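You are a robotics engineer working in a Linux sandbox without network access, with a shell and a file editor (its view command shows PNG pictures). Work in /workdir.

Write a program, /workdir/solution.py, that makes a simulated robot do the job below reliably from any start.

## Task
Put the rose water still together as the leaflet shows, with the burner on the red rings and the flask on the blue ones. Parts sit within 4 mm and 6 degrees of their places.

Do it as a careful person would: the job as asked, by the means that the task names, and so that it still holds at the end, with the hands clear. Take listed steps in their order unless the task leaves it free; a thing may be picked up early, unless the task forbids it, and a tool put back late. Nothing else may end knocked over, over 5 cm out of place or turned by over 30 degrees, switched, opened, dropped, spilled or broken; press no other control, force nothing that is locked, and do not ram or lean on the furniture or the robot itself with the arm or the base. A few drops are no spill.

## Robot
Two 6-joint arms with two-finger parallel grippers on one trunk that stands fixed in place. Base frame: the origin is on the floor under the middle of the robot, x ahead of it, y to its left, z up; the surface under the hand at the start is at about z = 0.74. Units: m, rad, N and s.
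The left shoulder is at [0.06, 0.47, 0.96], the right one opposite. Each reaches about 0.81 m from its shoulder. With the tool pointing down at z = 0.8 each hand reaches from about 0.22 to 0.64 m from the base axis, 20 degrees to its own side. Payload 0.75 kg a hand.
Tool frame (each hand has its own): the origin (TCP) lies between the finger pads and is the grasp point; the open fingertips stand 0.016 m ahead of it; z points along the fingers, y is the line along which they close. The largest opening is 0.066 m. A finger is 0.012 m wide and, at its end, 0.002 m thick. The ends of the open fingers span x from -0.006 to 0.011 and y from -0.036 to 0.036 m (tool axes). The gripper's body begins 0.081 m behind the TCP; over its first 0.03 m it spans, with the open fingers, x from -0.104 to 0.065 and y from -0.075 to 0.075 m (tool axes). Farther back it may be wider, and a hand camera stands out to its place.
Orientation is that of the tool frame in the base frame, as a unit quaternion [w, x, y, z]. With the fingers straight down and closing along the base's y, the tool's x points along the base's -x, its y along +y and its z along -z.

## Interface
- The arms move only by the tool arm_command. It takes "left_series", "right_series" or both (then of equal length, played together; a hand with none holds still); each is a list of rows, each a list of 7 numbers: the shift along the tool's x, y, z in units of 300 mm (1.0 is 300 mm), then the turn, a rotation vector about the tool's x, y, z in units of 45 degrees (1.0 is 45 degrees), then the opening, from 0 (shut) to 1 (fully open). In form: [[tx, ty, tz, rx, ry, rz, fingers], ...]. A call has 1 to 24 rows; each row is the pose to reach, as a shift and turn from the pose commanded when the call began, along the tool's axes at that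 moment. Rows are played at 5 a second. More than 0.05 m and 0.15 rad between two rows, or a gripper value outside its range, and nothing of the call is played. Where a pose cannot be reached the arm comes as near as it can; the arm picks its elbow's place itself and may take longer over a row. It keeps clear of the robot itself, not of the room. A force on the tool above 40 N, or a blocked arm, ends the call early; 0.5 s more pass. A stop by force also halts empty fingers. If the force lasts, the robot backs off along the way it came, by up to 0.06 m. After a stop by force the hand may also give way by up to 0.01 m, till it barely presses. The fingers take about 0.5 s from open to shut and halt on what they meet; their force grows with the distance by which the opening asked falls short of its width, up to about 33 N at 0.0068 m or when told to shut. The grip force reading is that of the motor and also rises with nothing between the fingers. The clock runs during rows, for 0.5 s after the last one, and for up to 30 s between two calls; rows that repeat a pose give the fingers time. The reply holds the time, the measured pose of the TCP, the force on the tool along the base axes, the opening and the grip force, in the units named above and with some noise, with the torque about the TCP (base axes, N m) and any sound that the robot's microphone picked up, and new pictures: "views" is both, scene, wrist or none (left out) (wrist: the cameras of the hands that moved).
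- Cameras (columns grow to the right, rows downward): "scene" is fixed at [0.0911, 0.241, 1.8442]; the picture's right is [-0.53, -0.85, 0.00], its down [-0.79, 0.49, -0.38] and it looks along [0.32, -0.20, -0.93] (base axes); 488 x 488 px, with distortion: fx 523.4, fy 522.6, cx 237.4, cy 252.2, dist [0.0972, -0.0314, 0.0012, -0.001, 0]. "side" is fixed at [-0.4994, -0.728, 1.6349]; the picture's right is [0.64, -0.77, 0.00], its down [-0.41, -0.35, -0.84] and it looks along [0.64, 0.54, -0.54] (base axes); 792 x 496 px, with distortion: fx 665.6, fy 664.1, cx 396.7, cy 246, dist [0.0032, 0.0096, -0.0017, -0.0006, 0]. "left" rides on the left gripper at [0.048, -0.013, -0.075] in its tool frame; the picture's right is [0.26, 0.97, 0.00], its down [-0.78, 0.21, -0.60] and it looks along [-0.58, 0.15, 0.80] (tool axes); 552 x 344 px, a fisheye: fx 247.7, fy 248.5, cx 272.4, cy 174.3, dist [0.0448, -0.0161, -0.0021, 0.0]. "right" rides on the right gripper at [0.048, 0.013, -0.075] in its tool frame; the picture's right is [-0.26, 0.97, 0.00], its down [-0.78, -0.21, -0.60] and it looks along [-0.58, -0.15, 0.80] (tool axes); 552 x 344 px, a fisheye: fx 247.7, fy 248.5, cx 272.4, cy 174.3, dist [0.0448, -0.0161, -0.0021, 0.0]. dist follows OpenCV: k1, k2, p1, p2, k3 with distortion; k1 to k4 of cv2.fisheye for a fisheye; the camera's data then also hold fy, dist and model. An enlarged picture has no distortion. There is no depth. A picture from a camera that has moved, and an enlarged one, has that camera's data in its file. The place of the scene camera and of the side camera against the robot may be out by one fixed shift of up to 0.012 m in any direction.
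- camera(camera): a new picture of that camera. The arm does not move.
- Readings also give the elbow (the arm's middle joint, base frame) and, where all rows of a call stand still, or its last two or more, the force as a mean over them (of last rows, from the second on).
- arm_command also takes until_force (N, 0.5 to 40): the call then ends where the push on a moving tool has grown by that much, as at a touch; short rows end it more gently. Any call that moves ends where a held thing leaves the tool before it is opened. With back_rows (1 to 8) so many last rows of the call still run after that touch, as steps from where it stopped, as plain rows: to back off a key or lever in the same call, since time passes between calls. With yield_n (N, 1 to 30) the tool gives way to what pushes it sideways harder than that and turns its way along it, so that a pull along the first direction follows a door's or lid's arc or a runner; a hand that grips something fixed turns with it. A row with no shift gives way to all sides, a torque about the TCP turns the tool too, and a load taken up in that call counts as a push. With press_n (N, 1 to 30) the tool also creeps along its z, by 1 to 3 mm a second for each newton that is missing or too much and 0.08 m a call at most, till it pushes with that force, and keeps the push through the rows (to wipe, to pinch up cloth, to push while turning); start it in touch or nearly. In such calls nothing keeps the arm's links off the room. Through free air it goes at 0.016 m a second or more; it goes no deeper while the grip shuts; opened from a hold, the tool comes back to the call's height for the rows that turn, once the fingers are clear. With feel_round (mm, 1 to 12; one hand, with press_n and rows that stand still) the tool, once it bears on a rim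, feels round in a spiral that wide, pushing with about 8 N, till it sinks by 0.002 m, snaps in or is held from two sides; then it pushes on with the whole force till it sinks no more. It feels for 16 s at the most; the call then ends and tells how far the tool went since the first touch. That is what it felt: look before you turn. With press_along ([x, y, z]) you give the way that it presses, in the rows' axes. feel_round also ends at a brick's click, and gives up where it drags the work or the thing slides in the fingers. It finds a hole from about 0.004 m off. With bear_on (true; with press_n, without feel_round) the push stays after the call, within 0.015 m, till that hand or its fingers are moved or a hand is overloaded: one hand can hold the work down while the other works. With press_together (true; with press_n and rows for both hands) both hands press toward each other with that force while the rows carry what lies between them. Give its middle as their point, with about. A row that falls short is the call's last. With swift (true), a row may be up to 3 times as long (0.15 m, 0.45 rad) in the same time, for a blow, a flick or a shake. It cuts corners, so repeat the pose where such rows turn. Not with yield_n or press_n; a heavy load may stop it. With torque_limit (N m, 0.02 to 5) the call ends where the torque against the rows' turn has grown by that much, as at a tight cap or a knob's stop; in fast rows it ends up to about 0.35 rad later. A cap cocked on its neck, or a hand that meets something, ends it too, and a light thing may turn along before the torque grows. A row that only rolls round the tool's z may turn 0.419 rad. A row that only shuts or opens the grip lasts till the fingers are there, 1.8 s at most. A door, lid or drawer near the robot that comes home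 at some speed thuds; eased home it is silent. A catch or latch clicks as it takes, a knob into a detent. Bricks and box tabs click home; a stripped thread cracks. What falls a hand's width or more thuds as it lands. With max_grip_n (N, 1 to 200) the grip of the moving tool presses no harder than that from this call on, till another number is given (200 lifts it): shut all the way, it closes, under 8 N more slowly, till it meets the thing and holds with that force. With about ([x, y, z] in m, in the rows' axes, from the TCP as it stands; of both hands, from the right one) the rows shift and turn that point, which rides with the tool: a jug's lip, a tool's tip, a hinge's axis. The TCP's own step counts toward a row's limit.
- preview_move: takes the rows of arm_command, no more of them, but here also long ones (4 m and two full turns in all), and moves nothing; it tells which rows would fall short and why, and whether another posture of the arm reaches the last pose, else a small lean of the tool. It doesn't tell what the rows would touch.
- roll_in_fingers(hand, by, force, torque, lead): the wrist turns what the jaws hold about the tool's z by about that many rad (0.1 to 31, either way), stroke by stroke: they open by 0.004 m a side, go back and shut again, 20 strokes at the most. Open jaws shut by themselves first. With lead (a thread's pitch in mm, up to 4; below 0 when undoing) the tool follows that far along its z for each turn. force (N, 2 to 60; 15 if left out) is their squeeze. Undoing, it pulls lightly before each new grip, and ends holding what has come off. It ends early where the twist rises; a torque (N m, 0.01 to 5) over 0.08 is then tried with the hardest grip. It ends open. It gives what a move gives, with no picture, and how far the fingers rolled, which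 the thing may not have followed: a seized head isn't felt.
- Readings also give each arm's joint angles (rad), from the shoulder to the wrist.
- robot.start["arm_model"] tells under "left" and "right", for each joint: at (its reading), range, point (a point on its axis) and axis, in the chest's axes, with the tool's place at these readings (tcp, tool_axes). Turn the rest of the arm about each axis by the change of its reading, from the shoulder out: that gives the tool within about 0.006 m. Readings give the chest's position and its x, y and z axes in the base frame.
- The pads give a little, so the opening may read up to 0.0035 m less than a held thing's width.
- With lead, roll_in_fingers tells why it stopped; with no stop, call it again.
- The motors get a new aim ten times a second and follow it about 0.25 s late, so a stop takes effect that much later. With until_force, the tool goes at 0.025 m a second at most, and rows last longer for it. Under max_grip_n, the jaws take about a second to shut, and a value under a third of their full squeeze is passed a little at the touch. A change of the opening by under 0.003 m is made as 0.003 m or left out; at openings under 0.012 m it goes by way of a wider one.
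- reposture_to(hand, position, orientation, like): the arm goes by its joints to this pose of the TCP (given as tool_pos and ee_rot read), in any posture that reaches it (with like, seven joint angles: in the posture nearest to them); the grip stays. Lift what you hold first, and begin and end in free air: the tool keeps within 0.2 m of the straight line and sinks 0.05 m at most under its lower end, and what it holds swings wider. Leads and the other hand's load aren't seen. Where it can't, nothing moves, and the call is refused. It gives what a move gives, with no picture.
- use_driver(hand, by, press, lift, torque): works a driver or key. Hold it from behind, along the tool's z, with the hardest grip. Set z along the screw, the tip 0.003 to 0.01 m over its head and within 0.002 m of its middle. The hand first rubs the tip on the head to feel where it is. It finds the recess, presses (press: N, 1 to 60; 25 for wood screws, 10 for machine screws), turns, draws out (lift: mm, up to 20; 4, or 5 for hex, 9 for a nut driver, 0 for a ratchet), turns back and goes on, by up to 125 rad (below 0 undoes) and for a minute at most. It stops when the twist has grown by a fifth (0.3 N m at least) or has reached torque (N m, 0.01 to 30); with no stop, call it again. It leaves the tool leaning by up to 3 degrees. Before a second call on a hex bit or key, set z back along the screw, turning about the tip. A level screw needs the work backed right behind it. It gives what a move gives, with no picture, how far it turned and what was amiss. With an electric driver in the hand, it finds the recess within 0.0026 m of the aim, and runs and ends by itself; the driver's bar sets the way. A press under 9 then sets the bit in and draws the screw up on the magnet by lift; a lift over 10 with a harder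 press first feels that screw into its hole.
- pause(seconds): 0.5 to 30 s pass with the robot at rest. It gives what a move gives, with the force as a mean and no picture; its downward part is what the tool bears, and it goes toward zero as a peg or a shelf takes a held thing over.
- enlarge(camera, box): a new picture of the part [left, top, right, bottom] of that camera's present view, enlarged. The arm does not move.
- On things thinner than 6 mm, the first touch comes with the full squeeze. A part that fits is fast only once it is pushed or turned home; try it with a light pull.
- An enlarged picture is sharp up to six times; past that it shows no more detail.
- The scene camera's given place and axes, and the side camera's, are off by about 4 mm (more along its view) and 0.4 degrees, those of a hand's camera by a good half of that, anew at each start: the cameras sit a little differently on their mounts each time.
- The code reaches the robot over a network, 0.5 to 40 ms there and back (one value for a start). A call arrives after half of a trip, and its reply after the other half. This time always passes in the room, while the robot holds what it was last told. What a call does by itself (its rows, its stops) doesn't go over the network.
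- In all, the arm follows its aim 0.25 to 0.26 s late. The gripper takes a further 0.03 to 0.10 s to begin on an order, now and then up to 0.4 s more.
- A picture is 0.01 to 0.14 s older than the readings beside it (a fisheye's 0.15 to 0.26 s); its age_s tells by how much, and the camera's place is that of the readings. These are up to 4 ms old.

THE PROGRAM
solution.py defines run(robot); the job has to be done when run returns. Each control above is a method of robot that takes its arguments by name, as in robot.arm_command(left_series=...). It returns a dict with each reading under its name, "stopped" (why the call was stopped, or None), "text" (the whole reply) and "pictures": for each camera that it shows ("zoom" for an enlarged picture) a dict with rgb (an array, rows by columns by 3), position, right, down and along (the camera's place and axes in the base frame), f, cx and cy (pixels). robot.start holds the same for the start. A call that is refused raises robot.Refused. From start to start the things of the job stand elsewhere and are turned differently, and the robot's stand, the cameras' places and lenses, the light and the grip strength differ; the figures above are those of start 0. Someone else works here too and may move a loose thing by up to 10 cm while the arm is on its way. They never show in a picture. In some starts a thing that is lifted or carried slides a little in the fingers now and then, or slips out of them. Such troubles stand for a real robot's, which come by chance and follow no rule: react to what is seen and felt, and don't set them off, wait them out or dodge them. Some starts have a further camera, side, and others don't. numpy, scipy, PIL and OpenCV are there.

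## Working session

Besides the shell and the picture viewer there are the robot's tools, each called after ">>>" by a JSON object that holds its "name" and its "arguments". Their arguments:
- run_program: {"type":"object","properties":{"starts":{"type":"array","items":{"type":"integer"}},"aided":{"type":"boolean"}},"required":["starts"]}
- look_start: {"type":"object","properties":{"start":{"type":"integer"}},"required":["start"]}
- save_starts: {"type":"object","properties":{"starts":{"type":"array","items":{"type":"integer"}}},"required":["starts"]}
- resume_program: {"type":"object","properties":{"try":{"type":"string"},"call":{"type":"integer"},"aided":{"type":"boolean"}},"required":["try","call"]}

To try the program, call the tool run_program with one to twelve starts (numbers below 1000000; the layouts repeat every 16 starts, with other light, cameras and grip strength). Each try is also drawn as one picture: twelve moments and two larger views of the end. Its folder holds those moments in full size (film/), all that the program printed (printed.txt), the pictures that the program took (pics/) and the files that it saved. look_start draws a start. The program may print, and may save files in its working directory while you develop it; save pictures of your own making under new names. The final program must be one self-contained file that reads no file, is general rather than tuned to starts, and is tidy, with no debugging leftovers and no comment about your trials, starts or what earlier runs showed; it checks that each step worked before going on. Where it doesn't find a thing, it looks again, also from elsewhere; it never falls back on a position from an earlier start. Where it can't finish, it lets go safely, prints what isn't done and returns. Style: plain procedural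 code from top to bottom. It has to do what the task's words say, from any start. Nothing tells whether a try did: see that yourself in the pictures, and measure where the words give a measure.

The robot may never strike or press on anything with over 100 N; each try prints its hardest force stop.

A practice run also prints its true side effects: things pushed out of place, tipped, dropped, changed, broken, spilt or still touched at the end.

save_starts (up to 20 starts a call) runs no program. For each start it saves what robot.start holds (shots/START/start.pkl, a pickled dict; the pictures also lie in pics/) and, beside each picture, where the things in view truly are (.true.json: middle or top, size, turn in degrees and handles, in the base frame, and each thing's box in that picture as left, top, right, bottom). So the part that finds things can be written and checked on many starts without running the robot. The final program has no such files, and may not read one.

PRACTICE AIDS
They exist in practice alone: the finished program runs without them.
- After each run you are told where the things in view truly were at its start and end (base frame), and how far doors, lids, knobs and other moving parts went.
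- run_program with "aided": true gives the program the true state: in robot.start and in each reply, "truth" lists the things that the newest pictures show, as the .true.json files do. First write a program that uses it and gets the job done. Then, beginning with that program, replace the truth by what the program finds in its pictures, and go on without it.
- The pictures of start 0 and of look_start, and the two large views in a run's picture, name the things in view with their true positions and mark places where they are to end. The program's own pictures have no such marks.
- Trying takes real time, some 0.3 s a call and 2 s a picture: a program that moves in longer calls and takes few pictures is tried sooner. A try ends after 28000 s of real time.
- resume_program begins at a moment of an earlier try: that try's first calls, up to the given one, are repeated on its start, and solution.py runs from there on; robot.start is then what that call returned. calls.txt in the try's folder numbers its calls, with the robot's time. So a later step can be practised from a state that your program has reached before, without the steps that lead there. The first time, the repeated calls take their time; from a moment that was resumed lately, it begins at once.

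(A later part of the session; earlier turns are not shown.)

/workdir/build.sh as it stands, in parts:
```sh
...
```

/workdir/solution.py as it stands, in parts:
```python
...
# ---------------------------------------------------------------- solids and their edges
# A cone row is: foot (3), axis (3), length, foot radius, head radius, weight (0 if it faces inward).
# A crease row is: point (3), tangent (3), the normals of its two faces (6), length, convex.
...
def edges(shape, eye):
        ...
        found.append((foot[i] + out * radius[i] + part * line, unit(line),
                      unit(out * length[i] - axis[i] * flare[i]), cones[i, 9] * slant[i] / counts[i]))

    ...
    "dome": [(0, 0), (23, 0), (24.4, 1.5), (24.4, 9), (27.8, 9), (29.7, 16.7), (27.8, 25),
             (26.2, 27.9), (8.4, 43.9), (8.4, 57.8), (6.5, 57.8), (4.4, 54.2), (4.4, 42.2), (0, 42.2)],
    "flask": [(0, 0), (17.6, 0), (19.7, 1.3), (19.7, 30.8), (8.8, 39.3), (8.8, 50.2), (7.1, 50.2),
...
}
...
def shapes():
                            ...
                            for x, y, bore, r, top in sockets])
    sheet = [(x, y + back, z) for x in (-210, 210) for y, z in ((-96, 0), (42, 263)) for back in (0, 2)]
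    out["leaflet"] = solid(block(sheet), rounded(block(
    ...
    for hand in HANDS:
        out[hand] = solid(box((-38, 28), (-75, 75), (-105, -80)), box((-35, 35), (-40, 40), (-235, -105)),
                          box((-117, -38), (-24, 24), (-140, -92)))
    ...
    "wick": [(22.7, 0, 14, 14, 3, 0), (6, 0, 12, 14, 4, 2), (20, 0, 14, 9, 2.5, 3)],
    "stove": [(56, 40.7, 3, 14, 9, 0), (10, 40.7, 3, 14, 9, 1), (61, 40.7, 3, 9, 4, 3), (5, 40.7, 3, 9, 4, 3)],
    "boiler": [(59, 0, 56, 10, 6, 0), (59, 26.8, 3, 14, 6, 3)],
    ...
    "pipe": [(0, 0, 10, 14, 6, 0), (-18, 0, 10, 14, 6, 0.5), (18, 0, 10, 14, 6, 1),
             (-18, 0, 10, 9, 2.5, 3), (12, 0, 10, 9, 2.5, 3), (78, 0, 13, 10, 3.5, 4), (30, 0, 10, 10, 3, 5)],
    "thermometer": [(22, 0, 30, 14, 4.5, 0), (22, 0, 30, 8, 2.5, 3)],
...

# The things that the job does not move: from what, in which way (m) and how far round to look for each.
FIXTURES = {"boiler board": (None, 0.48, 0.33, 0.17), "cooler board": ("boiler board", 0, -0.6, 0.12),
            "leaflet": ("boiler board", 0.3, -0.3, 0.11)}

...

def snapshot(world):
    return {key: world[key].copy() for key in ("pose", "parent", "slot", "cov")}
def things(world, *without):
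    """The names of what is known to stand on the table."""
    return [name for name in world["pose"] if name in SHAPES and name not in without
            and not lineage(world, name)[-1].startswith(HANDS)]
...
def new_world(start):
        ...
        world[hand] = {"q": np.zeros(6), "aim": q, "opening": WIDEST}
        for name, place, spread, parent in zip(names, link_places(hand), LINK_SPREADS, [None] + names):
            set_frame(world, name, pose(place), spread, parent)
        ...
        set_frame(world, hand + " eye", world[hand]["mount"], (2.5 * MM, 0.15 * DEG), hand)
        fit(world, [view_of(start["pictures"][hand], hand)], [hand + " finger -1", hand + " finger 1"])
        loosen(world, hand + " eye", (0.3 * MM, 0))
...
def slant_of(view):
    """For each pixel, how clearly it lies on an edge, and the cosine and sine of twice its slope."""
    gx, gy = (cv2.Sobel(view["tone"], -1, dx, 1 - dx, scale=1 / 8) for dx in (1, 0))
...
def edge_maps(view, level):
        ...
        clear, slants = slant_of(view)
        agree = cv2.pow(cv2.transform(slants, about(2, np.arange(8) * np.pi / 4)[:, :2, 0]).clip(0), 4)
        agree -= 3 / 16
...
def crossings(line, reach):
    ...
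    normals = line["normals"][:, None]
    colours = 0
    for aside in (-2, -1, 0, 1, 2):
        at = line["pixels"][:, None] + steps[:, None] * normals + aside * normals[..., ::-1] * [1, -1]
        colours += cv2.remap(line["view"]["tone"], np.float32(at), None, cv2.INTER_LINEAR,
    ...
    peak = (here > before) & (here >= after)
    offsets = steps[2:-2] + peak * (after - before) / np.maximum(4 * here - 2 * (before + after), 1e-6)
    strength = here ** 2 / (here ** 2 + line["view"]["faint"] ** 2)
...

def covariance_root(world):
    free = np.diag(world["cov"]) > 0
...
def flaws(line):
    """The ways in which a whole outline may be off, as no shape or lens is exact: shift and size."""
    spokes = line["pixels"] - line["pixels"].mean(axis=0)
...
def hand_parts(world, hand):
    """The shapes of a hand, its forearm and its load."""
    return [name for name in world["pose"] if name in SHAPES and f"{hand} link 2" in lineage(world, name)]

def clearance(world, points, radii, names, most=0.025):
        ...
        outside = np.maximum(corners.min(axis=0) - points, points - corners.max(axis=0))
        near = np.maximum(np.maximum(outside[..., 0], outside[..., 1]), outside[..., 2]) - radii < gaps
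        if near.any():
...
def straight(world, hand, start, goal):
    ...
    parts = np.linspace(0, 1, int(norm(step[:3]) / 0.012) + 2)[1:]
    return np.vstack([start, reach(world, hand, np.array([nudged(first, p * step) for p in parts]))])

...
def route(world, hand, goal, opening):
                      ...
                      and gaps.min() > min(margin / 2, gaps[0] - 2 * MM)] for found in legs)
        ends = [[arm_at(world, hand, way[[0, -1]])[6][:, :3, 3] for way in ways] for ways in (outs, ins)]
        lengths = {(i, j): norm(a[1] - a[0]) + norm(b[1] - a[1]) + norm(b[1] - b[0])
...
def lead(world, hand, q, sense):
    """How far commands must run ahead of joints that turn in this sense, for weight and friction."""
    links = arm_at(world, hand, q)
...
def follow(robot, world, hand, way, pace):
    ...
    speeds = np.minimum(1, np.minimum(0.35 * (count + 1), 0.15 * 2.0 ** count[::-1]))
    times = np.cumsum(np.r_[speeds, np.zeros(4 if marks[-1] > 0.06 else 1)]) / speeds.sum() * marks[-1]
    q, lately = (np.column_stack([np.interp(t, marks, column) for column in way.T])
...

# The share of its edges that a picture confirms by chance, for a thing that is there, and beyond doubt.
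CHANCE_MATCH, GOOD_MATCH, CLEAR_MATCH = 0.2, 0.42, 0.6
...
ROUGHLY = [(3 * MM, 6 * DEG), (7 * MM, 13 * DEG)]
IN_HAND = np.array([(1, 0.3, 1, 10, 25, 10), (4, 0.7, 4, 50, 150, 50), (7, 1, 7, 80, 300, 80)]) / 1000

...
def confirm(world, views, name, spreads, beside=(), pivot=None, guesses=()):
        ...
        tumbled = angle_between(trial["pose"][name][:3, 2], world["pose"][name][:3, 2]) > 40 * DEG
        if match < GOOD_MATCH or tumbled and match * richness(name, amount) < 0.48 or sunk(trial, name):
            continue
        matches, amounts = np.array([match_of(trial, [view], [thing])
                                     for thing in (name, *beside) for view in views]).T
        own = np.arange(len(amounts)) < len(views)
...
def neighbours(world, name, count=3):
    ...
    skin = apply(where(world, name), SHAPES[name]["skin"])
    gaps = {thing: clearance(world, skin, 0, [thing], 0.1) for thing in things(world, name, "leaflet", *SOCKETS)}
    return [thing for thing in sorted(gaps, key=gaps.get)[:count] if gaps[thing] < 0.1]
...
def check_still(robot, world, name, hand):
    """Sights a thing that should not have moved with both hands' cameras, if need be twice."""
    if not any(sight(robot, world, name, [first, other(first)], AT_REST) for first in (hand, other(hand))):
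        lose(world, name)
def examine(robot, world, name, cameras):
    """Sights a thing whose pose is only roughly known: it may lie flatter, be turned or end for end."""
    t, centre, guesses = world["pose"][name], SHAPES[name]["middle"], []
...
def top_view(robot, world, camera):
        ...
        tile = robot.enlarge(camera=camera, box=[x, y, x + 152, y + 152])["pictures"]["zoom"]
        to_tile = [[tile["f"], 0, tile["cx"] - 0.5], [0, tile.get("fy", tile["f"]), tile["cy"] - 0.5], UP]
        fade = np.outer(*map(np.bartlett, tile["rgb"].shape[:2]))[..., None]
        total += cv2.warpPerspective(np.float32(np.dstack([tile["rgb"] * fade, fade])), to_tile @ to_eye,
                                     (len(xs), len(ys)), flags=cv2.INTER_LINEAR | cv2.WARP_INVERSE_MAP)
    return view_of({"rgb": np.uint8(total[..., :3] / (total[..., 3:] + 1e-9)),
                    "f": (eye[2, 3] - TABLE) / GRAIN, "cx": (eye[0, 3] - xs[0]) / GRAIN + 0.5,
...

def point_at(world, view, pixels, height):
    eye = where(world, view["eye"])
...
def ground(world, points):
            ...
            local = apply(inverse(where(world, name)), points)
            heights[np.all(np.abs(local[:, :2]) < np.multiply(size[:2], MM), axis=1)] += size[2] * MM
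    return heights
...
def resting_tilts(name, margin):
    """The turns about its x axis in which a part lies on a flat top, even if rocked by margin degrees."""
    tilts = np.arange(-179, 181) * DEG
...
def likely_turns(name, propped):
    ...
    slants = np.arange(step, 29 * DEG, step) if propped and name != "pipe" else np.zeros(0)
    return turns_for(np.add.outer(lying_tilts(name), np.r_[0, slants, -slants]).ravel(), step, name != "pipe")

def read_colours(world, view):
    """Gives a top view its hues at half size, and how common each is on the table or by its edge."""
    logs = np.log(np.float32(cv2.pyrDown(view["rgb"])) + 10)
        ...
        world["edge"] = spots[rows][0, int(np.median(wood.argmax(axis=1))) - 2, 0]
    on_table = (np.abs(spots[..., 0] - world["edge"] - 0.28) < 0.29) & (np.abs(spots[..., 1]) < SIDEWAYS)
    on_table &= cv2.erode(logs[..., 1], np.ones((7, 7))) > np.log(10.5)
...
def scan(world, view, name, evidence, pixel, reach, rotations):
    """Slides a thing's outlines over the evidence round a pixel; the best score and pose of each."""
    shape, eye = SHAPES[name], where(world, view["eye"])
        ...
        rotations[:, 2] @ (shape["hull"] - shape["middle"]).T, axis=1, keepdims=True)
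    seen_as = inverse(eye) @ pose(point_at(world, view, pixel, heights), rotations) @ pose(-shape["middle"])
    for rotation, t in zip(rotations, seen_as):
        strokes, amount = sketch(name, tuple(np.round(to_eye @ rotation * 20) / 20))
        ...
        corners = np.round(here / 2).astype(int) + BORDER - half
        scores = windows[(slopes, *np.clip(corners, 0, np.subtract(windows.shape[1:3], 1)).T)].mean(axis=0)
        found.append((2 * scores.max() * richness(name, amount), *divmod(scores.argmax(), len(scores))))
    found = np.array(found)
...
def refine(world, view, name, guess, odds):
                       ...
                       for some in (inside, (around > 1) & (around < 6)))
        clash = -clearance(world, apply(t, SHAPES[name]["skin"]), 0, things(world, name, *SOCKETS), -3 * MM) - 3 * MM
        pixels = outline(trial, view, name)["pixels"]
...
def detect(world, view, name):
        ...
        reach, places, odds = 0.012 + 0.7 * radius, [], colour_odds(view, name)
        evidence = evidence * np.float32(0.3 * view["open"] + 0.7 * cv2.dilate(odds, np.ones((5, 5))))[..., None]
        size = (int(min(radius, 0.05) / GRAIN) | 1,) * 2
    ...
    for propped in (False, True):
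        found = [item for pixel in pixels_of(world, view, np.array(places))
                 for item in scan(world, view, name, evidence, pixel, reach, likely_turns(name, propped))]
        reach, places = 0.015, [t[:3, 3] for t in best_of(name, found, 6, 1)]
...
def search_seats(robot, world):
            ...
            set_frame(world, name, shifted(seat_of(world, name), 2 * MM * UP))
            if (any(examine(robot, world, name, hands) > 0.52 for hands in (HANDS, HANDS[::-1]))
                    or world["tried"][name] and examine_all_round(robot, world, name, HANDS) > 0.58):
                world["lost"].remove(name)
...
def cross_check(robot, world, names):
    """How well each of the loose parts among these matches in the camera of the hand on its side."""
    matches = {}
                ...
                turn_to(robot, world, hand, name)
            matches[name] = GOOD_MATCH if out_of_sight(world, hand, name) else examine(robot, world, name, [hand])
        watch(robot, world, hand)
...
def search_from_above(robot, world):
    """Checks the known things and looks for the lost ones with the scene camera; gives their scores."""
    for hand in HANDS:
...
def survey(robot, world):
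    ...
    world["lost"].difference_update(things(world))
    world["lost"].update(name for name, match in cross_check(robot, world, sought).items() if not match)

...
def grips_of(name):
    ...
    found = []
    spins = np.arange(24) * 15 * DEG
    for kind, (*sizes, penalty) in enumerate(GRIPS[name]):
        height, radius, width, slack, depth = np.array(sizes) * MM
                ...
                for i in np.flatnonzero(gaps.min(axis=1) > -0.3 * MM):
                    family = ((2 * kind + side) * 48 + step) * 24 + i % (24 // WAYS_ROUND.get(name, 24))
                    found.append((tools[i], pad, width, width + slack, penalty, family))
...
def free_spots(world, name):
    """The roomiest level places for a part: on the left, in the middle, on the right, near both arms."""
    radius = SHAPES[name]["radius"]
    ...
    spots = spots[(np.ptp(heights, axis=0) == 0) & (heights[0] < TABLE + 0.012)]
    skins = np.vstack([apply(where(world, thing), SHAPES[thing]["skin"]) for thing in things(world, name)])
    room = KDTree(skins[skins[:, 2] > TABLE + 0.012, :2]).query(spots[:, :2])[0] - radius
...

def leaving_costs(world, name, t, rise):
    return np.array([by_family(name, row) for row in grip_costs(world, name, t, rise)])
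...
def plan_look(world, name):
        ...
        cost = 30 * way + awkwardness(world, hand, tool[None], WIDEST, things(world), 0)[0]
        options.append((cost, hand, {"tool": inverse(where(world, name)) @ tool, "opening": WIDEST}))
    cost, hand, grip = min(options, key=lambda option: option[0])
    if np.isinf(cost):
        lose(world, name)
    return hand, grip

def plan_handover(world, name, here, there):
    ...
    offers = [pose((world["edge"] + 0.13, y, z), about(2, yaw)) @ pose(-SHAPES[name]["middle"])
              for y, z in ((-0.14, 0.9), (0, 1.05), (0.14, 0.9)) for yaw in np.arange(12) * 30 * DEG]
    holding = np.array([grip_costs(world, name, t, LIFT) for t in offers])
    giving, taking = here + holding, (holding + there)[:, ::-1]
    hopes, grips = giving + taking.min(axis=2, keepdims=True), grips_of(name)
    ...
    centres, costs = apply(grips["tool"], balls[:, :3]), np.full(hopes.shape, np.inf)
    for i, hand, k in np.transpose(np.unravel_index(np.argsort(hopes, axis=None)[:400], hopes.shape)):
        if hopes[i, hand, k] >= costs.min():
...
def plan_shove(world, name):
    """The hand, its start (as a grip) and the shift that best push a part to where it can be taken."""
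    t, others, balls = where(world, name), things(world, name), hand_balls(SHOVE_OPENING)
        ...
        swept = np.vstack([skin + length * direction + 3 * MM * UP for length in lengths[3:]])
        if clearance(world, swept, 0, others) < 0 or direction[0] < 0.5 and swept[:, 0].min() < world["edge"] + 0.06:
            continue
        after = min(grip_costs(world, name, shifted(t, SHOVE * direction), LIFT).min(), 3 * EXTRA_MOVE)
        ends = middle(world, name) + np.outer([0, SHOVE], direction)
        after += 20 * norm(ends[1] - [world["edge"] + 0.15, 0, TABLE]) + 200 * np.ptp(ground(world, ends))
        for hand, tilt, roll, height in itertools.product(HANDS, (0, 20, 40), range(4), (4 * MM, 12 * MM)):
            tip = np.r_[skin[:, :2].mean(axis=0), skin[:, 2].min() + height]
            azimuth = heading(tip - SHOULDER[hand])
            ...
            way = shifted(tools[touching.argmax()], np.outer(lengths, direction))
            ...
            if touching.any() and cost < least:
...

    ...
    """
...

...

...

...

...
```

```bash
cd /workdir && cp solution.py /tmp/before_tidy.py && cd src && cat > /tmp/tidy.py <<'EOF'
import glob,re
F={f:open(f).read() for f in sorted(glob.glob('*.py'))}
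def R(a,b):
    hits=[f for f in F if a in F[f]]
    assert len(hits)==1 and F[hits[0]].count(a)==1,(a,hits)
    F[hits[0]]=F[hits[0]].replace(a,b)
def B(a,b):
    """break the line between a and b, aligned to the innermost open bracket"""
    hits=[f for f in F if a+' '+b in F[f]]
    assert len(hits)==1 and F[hits[0]].count(a+' '+b)==1,(a,b,hits)
    s=F[hits[0]]; i=s.index(a+' '+b)+len(a); depth=0; j=i
    while True:
        j-=1
        if s[j] in ')]}': depth+=1
        if s[j] in '([{':
            if not depth: break
            depth-=1
    F[hits[0]]=s[:i]+'\n'+' '*(j-s.rfind('\n',0,j))+s[i+1:]
def D(name,doc):
    for f in F:
        m=re.search(r'^def %s\(.*\):\n'%name,F[f],re.M)
        if m: F[f]=F[f][:m.end()]+'    """%s"""\n'%doc+F[f][m.end():]; return
    assert 0,name
R('length, foot radius, head radius, weight (0 if it faces inward).','length, both radii, weight (0 if it faces inward).')
B('- axis[i] * flare[i]),','cones[i, 9]')
B('(4.4, 42.2),','(0, 42.2)]')
B('for y, z in ((-96, 0), (42, 263))','for back')
B('(-105, -80)),','box((-35, 35)')
B('(61, 40.7, 3, 9, 4, 3),','(5, 40.7')
B('(78, 0, 13, 10, 3.5, 4),','(30, 0, 10')
R('# The things that the job does not move: from what, in which way (m) and how far round to look for each.','# The things that the job does not move: from what, how far off (m) and how far round to look.')
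R('''0.33, 0.17), "cooler board"''','''0.33, 0.17),\n            "cooler board"''')
B('link_places(hand), LINK_SPREADS,','[None] + names')
B('[view_of(start["pictures"][hand], hand)],','[hand + " finger -1"')
R('For each pixel, how clearly it lies on an edge, and the cosine and sine of twice its slope.','How clearly each pixel lies on an edge, and the cosine and sine of twice that edge\'s slope.'.replace("that edge's","its"))
R('''        agree = cv2.pow(cv2.transform(slants, about(2, np.arange(8) * np.pi / 4)[:, :2, 0]).clip(0), 4)''','''        slopes = about(2, np.arange(8) * np.pi / 4)[:, :2, 0]
        agree = cv2.pow(cv2.transform(slants, slopes).clip(0), 4)''')
R('''    colours = 0
    for aside in (-2, -1, 0, 1, 2):
        at = line["pixels"][:, None] + steps[:, None] * normals + aside * normals[..., ::-1] * [1, -1]''','''    tangents, colours = normals[..., ::-1] * [1, -1], 0
    for aside in (-2, -1, 0, 1, 2):
        at = line["pixels"][:, None] + steps[:, None] * normals + aside * tangents''')
R('''    offsets = steps[2:-2] + peak * (after - before) / np.maximum(4 * here - 2 * (before + after), 1e-6)''','''    bend = np.maximum(4 * here - 2 * (before + after), 1e-6)
    offsets = steps[2:-2] + peak * (after - before) / bend''')
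R('The ways in which a whole outline may be off, as no shape or lens is exact: shift and size.','How a whole outline may be off in place and size, as no shape or lens is exact.')
B('[name for name in world["pose"]','if name in SHAPES and f"{hand} link 2"')
R('''        near = np.maximum(np.maximum(outside[..., 0], outside[..., 1]), outside[..., 2]) - radii < gaps''','''        near = functools.reduce(np.maximum, np.moveaxis(outside, -1, 0)) - radii < gaps''')
R('''    return np.vstack([start, reach(world, hand, np.array([nudged(first, p * step) for p in parts]))])''','''    tools = np.array([nudged(first, part * step) for part in parts])
    return np.vstack([start, reach(world, hand, tools)])''')
B('[:, :3, 3] for way in ways]','for ways in (outs, ins)')
R('How far commands must run ahead of joints that turn in this sense, for weight and friction.','How far commands must lead joints that turn in this sense, for weight and friction.')
R('''    times = np.cumsum(np.r_[speeds, np.zeros(4 if marks[-1] > 0.06 else 1)]) / speeds.sum() * marks[-1]''','''    rest = np.zeros(4 if marks[-1] > 0.06 else 1)
    times = np.cumsum(np.r_[speeds, rest]) / speeds.sum() * marks[-1]''')
R('# The share of its edges that a picture confirms by chance, for a thing that is there, and beyond doubt.',"# The share of a thing's edges that a picture confirms: by chance, if it is there, beyond doubt.")
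B('(4, 0.7, 4, 50, 150, 50),','(7, 1, 7')
R('''        if match < GOOD_MATCH or tumbled and match * richness(name, amount) < 0.48 or sunk(trial, name):''','''        far_fetched = tumbled and match * richness(name, amount) < 0.48
        if match < GOOD_MATCH or far_fetched or sunk(trial, name):''')
B('clearance(world, skin, 0, [thing], 0.1)','for thing')
B('[first, other(first)], AT_REST)','for first')
R('Sights a thing whose pose is only roughly known: it may lie flatter, be turned or end for end.','Sights a thing whose pose is roughly known: it may lie flatter, turned or end for end.')
B('[[tile["f"], 0, tile["cx"] - 0.5],','[0, tile.get')
R('''        total += cv2.warpPerspective(np.float32(np.dstack([tile["rgb"] * fade, fade])), to_tile @ to_eye,
                                     (len(xs), len(ys)), flags=cv2.INTER_LINEAR | cv2.WARP_INVERSE_MAP)''','''        total += cv2.warpPerspective(
            np.float32(np.dstack([tile["rgb"] * fade, fade])), to_tile @ to_eye, (len(xs), len(ys)),
            flags=cv2.INTER_LINEAR | cv2.WARP_INVERSE_MAP)''')
R('''            heights[np.all(np.abs(local[:, :2]) < np.multiply(size[:2], MM), axis=1)] += size[2] * MM''','''            heights[np.all(np.abs(local[:, :2]) / MM < size[:2], axis=1)] += size[2] * MM''')
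R('The turns about its x axis in which a part lies on a flat top, even if rocked by margin degrees.','The turns about its x axis in which a part stays lying, even if rocked by margin degrees.')
R('''    return turns_for(np.add.outer(lying_tilts(name), np.r_[0, slants, -slants]).ravel(), step, name != "pipe")''','''    tilts = np.add.outer(lying_tilts(name), np.r_[0, slants, -slants]).ravel()
    return turns_for(tilts, step, name != "pipe")''')
R('Gives a top view its hues at half size, and how common each is on the table or by its edge.','Gives a top view its hues at half size, and how common each is on the table or its edge.')
R('''    on_table = (np.abs(spots[..., 0] - world["edge"] - 0.28) < 0.29) & (np.abs(spots[..., 1]) < SIDEWAYS)''','''    on_table = np.all(np.abs(spots[..., :2] - [world["edge"] + 0.28, 0]) < [0.29, SIDEWAYS], axis=2)''')
R("Slides a thing's outlines over the evidence round a pixel; the best score and pose of each.","Slides a thing's outlines over the evidence at a pixel; the best score and pose of each.")
R('''    seen_as = inverse(eye) @ pose(point_at(world, view, pixel, heights), rotations) @ pose(-shape["middle"])
    for rotation, t in zip(rotations, seen_as):''','''    poses = pose(point_at(world, view, pixel, heights), rotations) @ pose(-shape["middle"])
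    for rotation, t in zip(rotations, inverse(eye) @ poses):''')
R('''        scores = windows[(slopes, *np.clip(corners, 0, np.subtract(windows.shape[1:3], 1)).T)].mean(axis=0)
        found.append((2 * scores.max() * richness(name, amount), *divmod(scores.argmax(), len(scores))))''','''        columns, rows = np.clip(corners, 0, np.subtract(windows.shape[1:3], 1)).T
        scores = 2 * richness(name, amount) * windows[slopes, columns, rows].mean(axis=0)
        found.append((scores.max(), *divmod(scores.argmax(), len(scores))))''')
R('''        clash = -clearance(world, apply(t, SHAPES[name]["skin"]), 0, things(world, name, *SOCKETS), -3 * MM) - 3 * MM''','''        others = things(world, name, *SOCKETS)
        clash = -clearance(world, apply(t, SHAPES[name]["skin"]), 0, others, -3 * MM) - 3 * MM''')
R('''        evidence = evidence * np.float32(0.3 * view["open"] + 0.7 * cv2.dilate(odds, np.ones((5, 5))))[..., None]''','''        weights = 0.3 * view["open"] + 0.7 * cv2.dilate(odds, np.ones((5, 5)))
        evidence = evidence * np.float32(weights)[..., None]''')
R('''        found = [item for pixel in pixels_of(world, view, np.array(places))
                 for item in scan(world, view, name, evidence, pixel, reach, likely_turns(name, propped))]''','''        rotations = likely_turns(name, propped)
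        found = [item for pixel in pixels_of(world, view, np.array(places))
                 for item in scan(world, view, name, evidence, pixel, reach, rotations)]''')
R('''            if (any(examine(robot, world, name, hands) > 0.52 for hands in (HANDS, HANDS[::-1]))
                    or world["tried"][name] and examine_all_round(robot, world, name, HANDS) > 0.58):''','''            seen = any(examine(robot, world, name, hands) > 0.52 for hands in (HANDS, HANDS[::-1]))
            if seen or world["tried"][name] and examine_all_round(robot, world, name, HANDS) > 0.58:''')
R('How well each of the loose parts among these matches in the camera of the hand on its side.','How well each loose part among these matches in the camera of the hand on its side.')
R('''            matches[name] = GOOD_MATCH if out_of_sight(world, hand, name) else examine(robot, world, name, [hand])''','''            hidden = out_of_sight(world, hand, name)
            matches[name] = GOOD_MATCH if hidden else examine(robot, world, name, [hand])''')
R('Checks the known things and looks for the lost ones with the scene camera; gives their scores.','Checks the known things with the scene camera and seeks the lost ones; gives their scores.')
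R('''    world["lost"].update(name for name, match in cross_check(robot, world, sought).items() if not match)''','''    matches = cross_check(robot, world, sought)
    world["lost"].update(name for name in matches if not matches[name])''')
R('''                    family = ((2 * kind + side) * 48 + step) * 24 + i % (24 // WAYS_ROUND.get(name, 24))''','''                    family = ((2 * kind + side) * 48 + step) * 24 + i % period''')
R('''    spins = np.arange(24) * 15 * DEG
''','''    spins, period = np.arange(24) * 15 * DEG, 24 // WAYS_ROUND.get(name, 24)
''')
R('The roomiest level places for a part: on the left, in the middle, on the right, near both arms.','The roomiest level places for a part: right, middle, left, and nearest to both arms.')
B('SHAPES[thing]["skin"])','for thing in things(world, name)])')
R('''        options.append((cost, hand, {"tool": inverse(where(world, name)) @ tool, "opening": WIDEST}))
    cost, hand, grip = min(options, key=lambda option: option[0])
    if np.isinf(cost):
        lose(world, name)
    return hand, grip''','''        options.append((cost, hand, tool))
    cost, hand, tool = min(options, key=lambda option: option[0])
    if np.isinf(cost):
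        lose(world, name)
    return hand, {"tool": inverse(where(world, name)) @ tool, "opening": WIDEST}''')
B('(0, 1.05), (0.14, 0.9))','for yaw')
R('''    for i, hand, k in np.transpose(np.unravel_index(np.argsort(hopes, axis=None)[:400], hopes.shape)):''','''    for i, hand, k in zip(*np.unravel_index(np.argsort(hopes, axis=None)[:400], hopes.shape)):''')
R('The hand, its start (as a grip) and the shift that best push a part to where it can be taken.','The hand, its start (as a grip) and the shift that push a part to where it can be taken.')
R('''        if clearance(world, swept, 0, others) < 0 or direction[0] < 0.5 and swept[:, 0].min() < world["edge"] + 0.06:
            continue
        after = min(grip_costs(world, name, shifted(t, SHOVE * direction), LIFT).min(), 3 * EXTRA_MOVE)
        ends = middle(world, name) + np.outer([0, SHOVE], direction)
        after += 20 * norm(ends[1] - [world["edge"] + 0.15, 0, TABLE]) + 200 * np.ptp(ground(world, ends))
        for hand, tilt, roll, height in itertools.product(HANDS, (0, 20, 40), range(4), (4 * MM, 12 * MM)):
            tip = np.r_[skin[:, :2].mean(axis=0), skin[:, 2].min() + height]''','''        to_edge = direction[0] < 0.5 and swept[:, 0].min() < world["edge"] + 0.06
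        if to_edge or clearance(world, swept, 0, others) < 0:
            continue
        taking = grip_costs(world, name, shifted(t, SHOVE * direction), LIFT)
        ends = middle(world, name) + np.outer([0, SHOVE], direction)
        after = (min(taking.min(), 3 * EXTRA_MOVE) + 200 * np.ptp(ground(world, ends))
                 + 20 * norm(ends[1] - [world["edge"] + 0.15, 0, TABLE]))
        for hand, tilt, roll, height in itertools.product(HANDS, (0, 20, 40), range(4), (4, 12)):
            tip = np.r_[skin[:, :2].mean(axis=0), skin[:, 2].min() + height * MM]''')
R('''            cost = after + roll % 2 + awkwardness(world, hand, way, SHOVE_OPENING, others, 0).max() / 2''','''            effort = awkwardness(world, hand, way, SHOVE_OPENING, others, 0)
            cost = after + roll % 2 + effort.max() / 2''')
R('''    there = np.inf if aside else leaving_costs(world, name, seat_of(world, name), STEPS[name][3] * MM + 0.015)''','''    rise = STEPS[name][3] * MM + 0.015
    there = np.inf if aside else leaving_costs(world, name, seat_of(world, name), rise)''')
R('The blue rings count as farther off where the tall side of the still will stand in front of them.',"The blue rings count as farther off where the still's tall side will stand in front of them.")
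B('np.minimum(clearance(world, points, 0, others),','points[..., 0]')
R('''    glide(robot, world, hand, shifted(where(world, hand), rises[np.argmax(gaps > 7 * MM)] * UP), 0.008)''','''    rise = rises[np.argmax(gaps > 7 * MM)]
    glide(robot, world, hand, shifted(where(world, hand), rise * UP), 0.008)''')
R('''    goal, pad = goals[i] @ options[i][0][j], world[hand]["grip"]["pad"]
    travel(robot, world, hand, shifted(goal, LIFT * UP) @ inverse(world["pose"][name]))''','''    goal, pad = goals[i] @ options[i][0][j], world[hand]["grip"]["pad"]
    travel(robot, world, hand, holding(world, name, goal, LIFT))''')
R('''shifted(goal, height * UP) @ inverse(world["pose"][name]), 0.004)''','''holding(world, name, goal, height), 0.004)''')
R('''shifted(seat_of(world, name), height * UP) @ spins[costs.argmin()] @ inverse(world["pose"][name])''','''holding(world, name, seat_of(world, name) @ spins[costs.argmin()], height)''')
R('''goal @ spins @ inverse(world["pose"][name]),''','''holding(world, name, goal @ spins),''')
R('''travel(robot, world, hand, goal @ inverse(world["pose"][name]))''','''travel(robot, world, hand, holding(world, name, goal))''')
R('''def spin_costs(''','''def holding(world, name, goal, height=0):
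    """The tool pose that brings the held part to a height over the pose goal."""
    return shifted(goal, height * UP) @ inverse(world["pose"][name])


def spin_costs(''')
R('''    holding = np.array([grip_costs(world, name, t, LIFT) for t in offers])
    giving, taking = here + holding, (holding + there)[:, ::-1]''','''    meeting = np.array([grip_costs(world, name, t, LIFT) for t in offers])
    giving, taking = here + meeting, (meeting + there)[:, ::-1]''')
B('tool_for(height), world["pose"][name][:3, 3],','(tolerance, tolerance')
R('''    drag = not riders(world, "base") and len(world["tried"]["base"]) < MOST_DRAGS and plan_drag(world)''','''    movable = not riders(world, "base") and len(world["tried"]["base"]) < MOST_DRAGS
    drag = movable and plan_drag(world)''')
R('Looks the finished still over from both sides; tells whether its outer parts still sit true.','Looks the finished still over from both sides; tells whether its outer parts sit true.')
R('''    else:
        print("The still is put together" + ("." if checked else ", but the last look did not confirm it."))''','''    elif checked:
        print("The still is put together.")
    else:
        print("All parts were put in place, but the last look did not confirm it.")''')
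D('tube','A round tube along a path of corners; weight tells how much its edges count.')
D('solid','Joins pieces, and adds their hull, points on their skin and a ball round them.')
D('finger','A finger; only the end of its blade has edges to look for.')
D('shapes',"The solids of the parts, the other things on the table and the robot's arms.")
D('lineage','A frame, its parent, and so on up to the room.')
D('attach','Gives a frame another parent, where it is now.')
D('snapshot','A copy of the filter, for trying something out.')
D('covariance_root','A matrix that turns independent unit errors into those of the filter.')
D('glide','Moves the tool straight to a pose.')
D('point_at','The room points at a height that these pixels of a top view show.')
D('leaving_costs','The costs (hands by grips) of leaving a part at the pose t, turned in any way that fits.')
D('put_in_seat','Seats the held part, lets go of it and checks how it sits.')
for f in F: open(f,'w').write(F[f])
EOF
python /tmp/tidy.py && cd .. && ./build.sh && awk 'length>100 {print FNR": "$0}' solution.py; diff /tmp/before_tidy.py solution.py | grep '^>' | head -150 | cut -c3- | grep -v '"""' | head -60
```

```text
# A cone row is: foot (3), axis (3), length, both radii, weight (0 if it faces inward).
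                      unit(out * length[i] - axis[i] * flare[i]),
                      cones[i, 9] * slant[i] / counts[i]))
             (26.2, 27.9), (8.4, 43.9), (8.4, 57.8), (6.5, 57.8), (4.4, 54.2), (4.4, 42.2),
             (0, 42.2)],
    sheet = [(x, y + back, z) for x in (-210, 210) for y, z in ((-96, 0), (42, 263))
             for back in (0, 2)]
        out[hand] = solid(box((-38, 28), (-75, 75), (-105, -80)),
                          box((-35, 35), (-40, 40), (-235, -105)),
    "stove": [(56, 40.7, 3, 14, 9, 0), (10, 40.7, 3, 14, 9, 1), (61, 40.7, 3, 9, 4, 3),
              (5, 40.7, 3, 9, 4, 3)],
             (-18, 0, 10, 9, 2.5, 3), (12, 0, 10, 9, 2.5, 3), (78, 0, 13, 10, 3.5, 4),
             (30, 0, 10, 10, 3, 5)],
# The things that the job does not move: from what, how far off (m) and how far round to look.
FIXTURES = {"boiler board": (None, 0.48, 0.33, 0.17),
            "cooler board": ("boiler board", 0, -0.6, 0.12),
        for name, place, spread, parent in zip(names, link_places(hand), LINK_SPREADS,
                                               [None] + names):
        fit(world, [view_of(start["pictures"][hand], hand)],
            [hand + " finger -1", hand + " finger 1"])
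        slopes = about(2, np.arange(8) * np.pi / 4)[:, :2, 0]
        agree = cv2.pow(cv2.transform(slants, slopes).clip(0), 4)
    tangents, colours = normals[..., ::-1] * [1, -1], 0
        at = line["pixels"][:, None] + steps[:, None] * normals + aside * tangents
    bend = np.maximum(4 * here - 2 * (before + after), 1e-6)
    offsets = steps[2:-2] + peak * (after - before) / bend
    return [name for name in world["pose"]
            if name in SHAPES and f"{hand} link 2" in lineage(world, name)]
        near = functools.reduce(np.maximum, np.moveaxis(outside, -1, 0)) - radii < gaps
    tools = np.array([nudged(first, part * step) for part in parts])
    return np.vstack([start, reach(world, hand, tools)])
        ends = [[arm_at(world, hand, way[[0, -1]])[6][:, :3, 3] for way in ways]
                for ways in (outs, ins)]
    rest = np.zeros(4 if marks[-1] > 0.06 else 1)
    times = np.cumsum(np.r_[speeds, rest]) / speeds.sum() * marks[-1]
# The share of a thing's edges that a picture confirms: by chance, if it is there, beyond doubt.
IN_HAND = np.array([(1, 0.3, 1, 10, 25, 10), (4, 0.7, 4, 50, 150, 50),
                    (7, 1, 7, 80, 300, 80)]) / 1000
        far_fetched = tumbled and match * richness(name, amount) < 0.48
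        if match < GOOD_MATCH or far_fetched or sunk(trial, name):
    gaps = {thing: clearance(world, skin, 0, [thing], 0.1)
            for thing in things(world, name, "leaflet", *SOCKETS)}
    if not any(sight(robot, world, name, [first, other(first)], AT_REST)
               for first in (hand, other(hand))):
        to_tile = [[tile["f"], 0, tile["cx"] - 0.5],
                   [0, tile.get("fy", tile["f"]), tile["cy"] - 0.5], UP]
        total += cv2.warpPerspective(
            np.float32(np.dstack([tile["rgb"] * fade, fade])), to_tile @ to_eye, (len(xs), len(ys)),
            flags=cv2.INTER_LINEAR | cv2.WARP_INVERSE_MAP)
            heights[np.all(np.abs(local[:, :2]) / MM < size[:2], axis=1)] += size[2] * MM
    tilts = np.add.outer(lying_tilts(name), np.r_[0, slants, -slants]).ravel()
    return turns_for(tilts, step, name != "pipe")
    on_table = np.all(np.abs(spots[..., :2] - [world["edge"] + 0.28, 0]) < [0.29, SIDEWAYS], axis=2)
    poses = pose(point_at(world, view, pixel, heights), rotations) @ pose(-shape["middle"])
    for rotation, t in zip(rotations, inverse(eye) @ poses):
        columns, rows = np.clip(corners, 0, np.subtract(windows.shape[1:3], 1)).T
        scores = 2 * richness(name, amount) * windows[slopes, columns, rows].mean(axis=0)
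        found.append((scores.max(), *divmod(scores.argmax(), len(scores))))
        others = things(world, name, *SOCKETS)
        clash = -clearance(world, apply(t, SHAPES[name]["skin"]), 0, others, -3 * MM) - 3 * MM
```

```bash
cd /workdir && cat > dev/t48.py <<'EOF'
from sn import *
S=[s for s in snaps('runs/030_start153') if s['kind']=='plan']
for s in S[::4]:
    w=wcopy(s); n=s['name']; t0=time.time(); r=plan_move(w,n,False); print(n,r[0],r[1],plan_look(w,n)[0],end=' ')
    try: print(plan_shove(w,n)[2],end=' ')
    except Trouble as e: print(e,end=' ')
    here=taking_costs(w,n,LIFT); there=leaving_costs(w,n,seat_of(w,n),.03)
    try: print(plan_handover(w,n,here,there)[0],end=' ')
    except Trouble as e: print(e,end=' ')
    print(plan_move(w,n,True)[0],'%.0f'%(time.time()-t0))
EOF
python dev/t48.py && python dev/t15.py 134 135 | cut -c1-200 | head -2 && ./build.sh dev/hooks.py
```

```text
burner seat left left there is no way to take the burner there is no way to take the burner rest 30
column seat left left [-0.   -0.05  0.  ] there is no way to take the column rest 37
funnel seat right right [0.03 0.04 0.  ] there is no way to take the funnel rest 37
coil seat right right [0.03 0.04 0.  ] there is no way to take the coil rest 32
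134 edge 0.232 off [-4.  2.  0.] | funnel 0.87 e[1. 1. 1.] tilt 8/0 y163 t50
135 edge 0.227 off [-4.  3.  0.] t51
```

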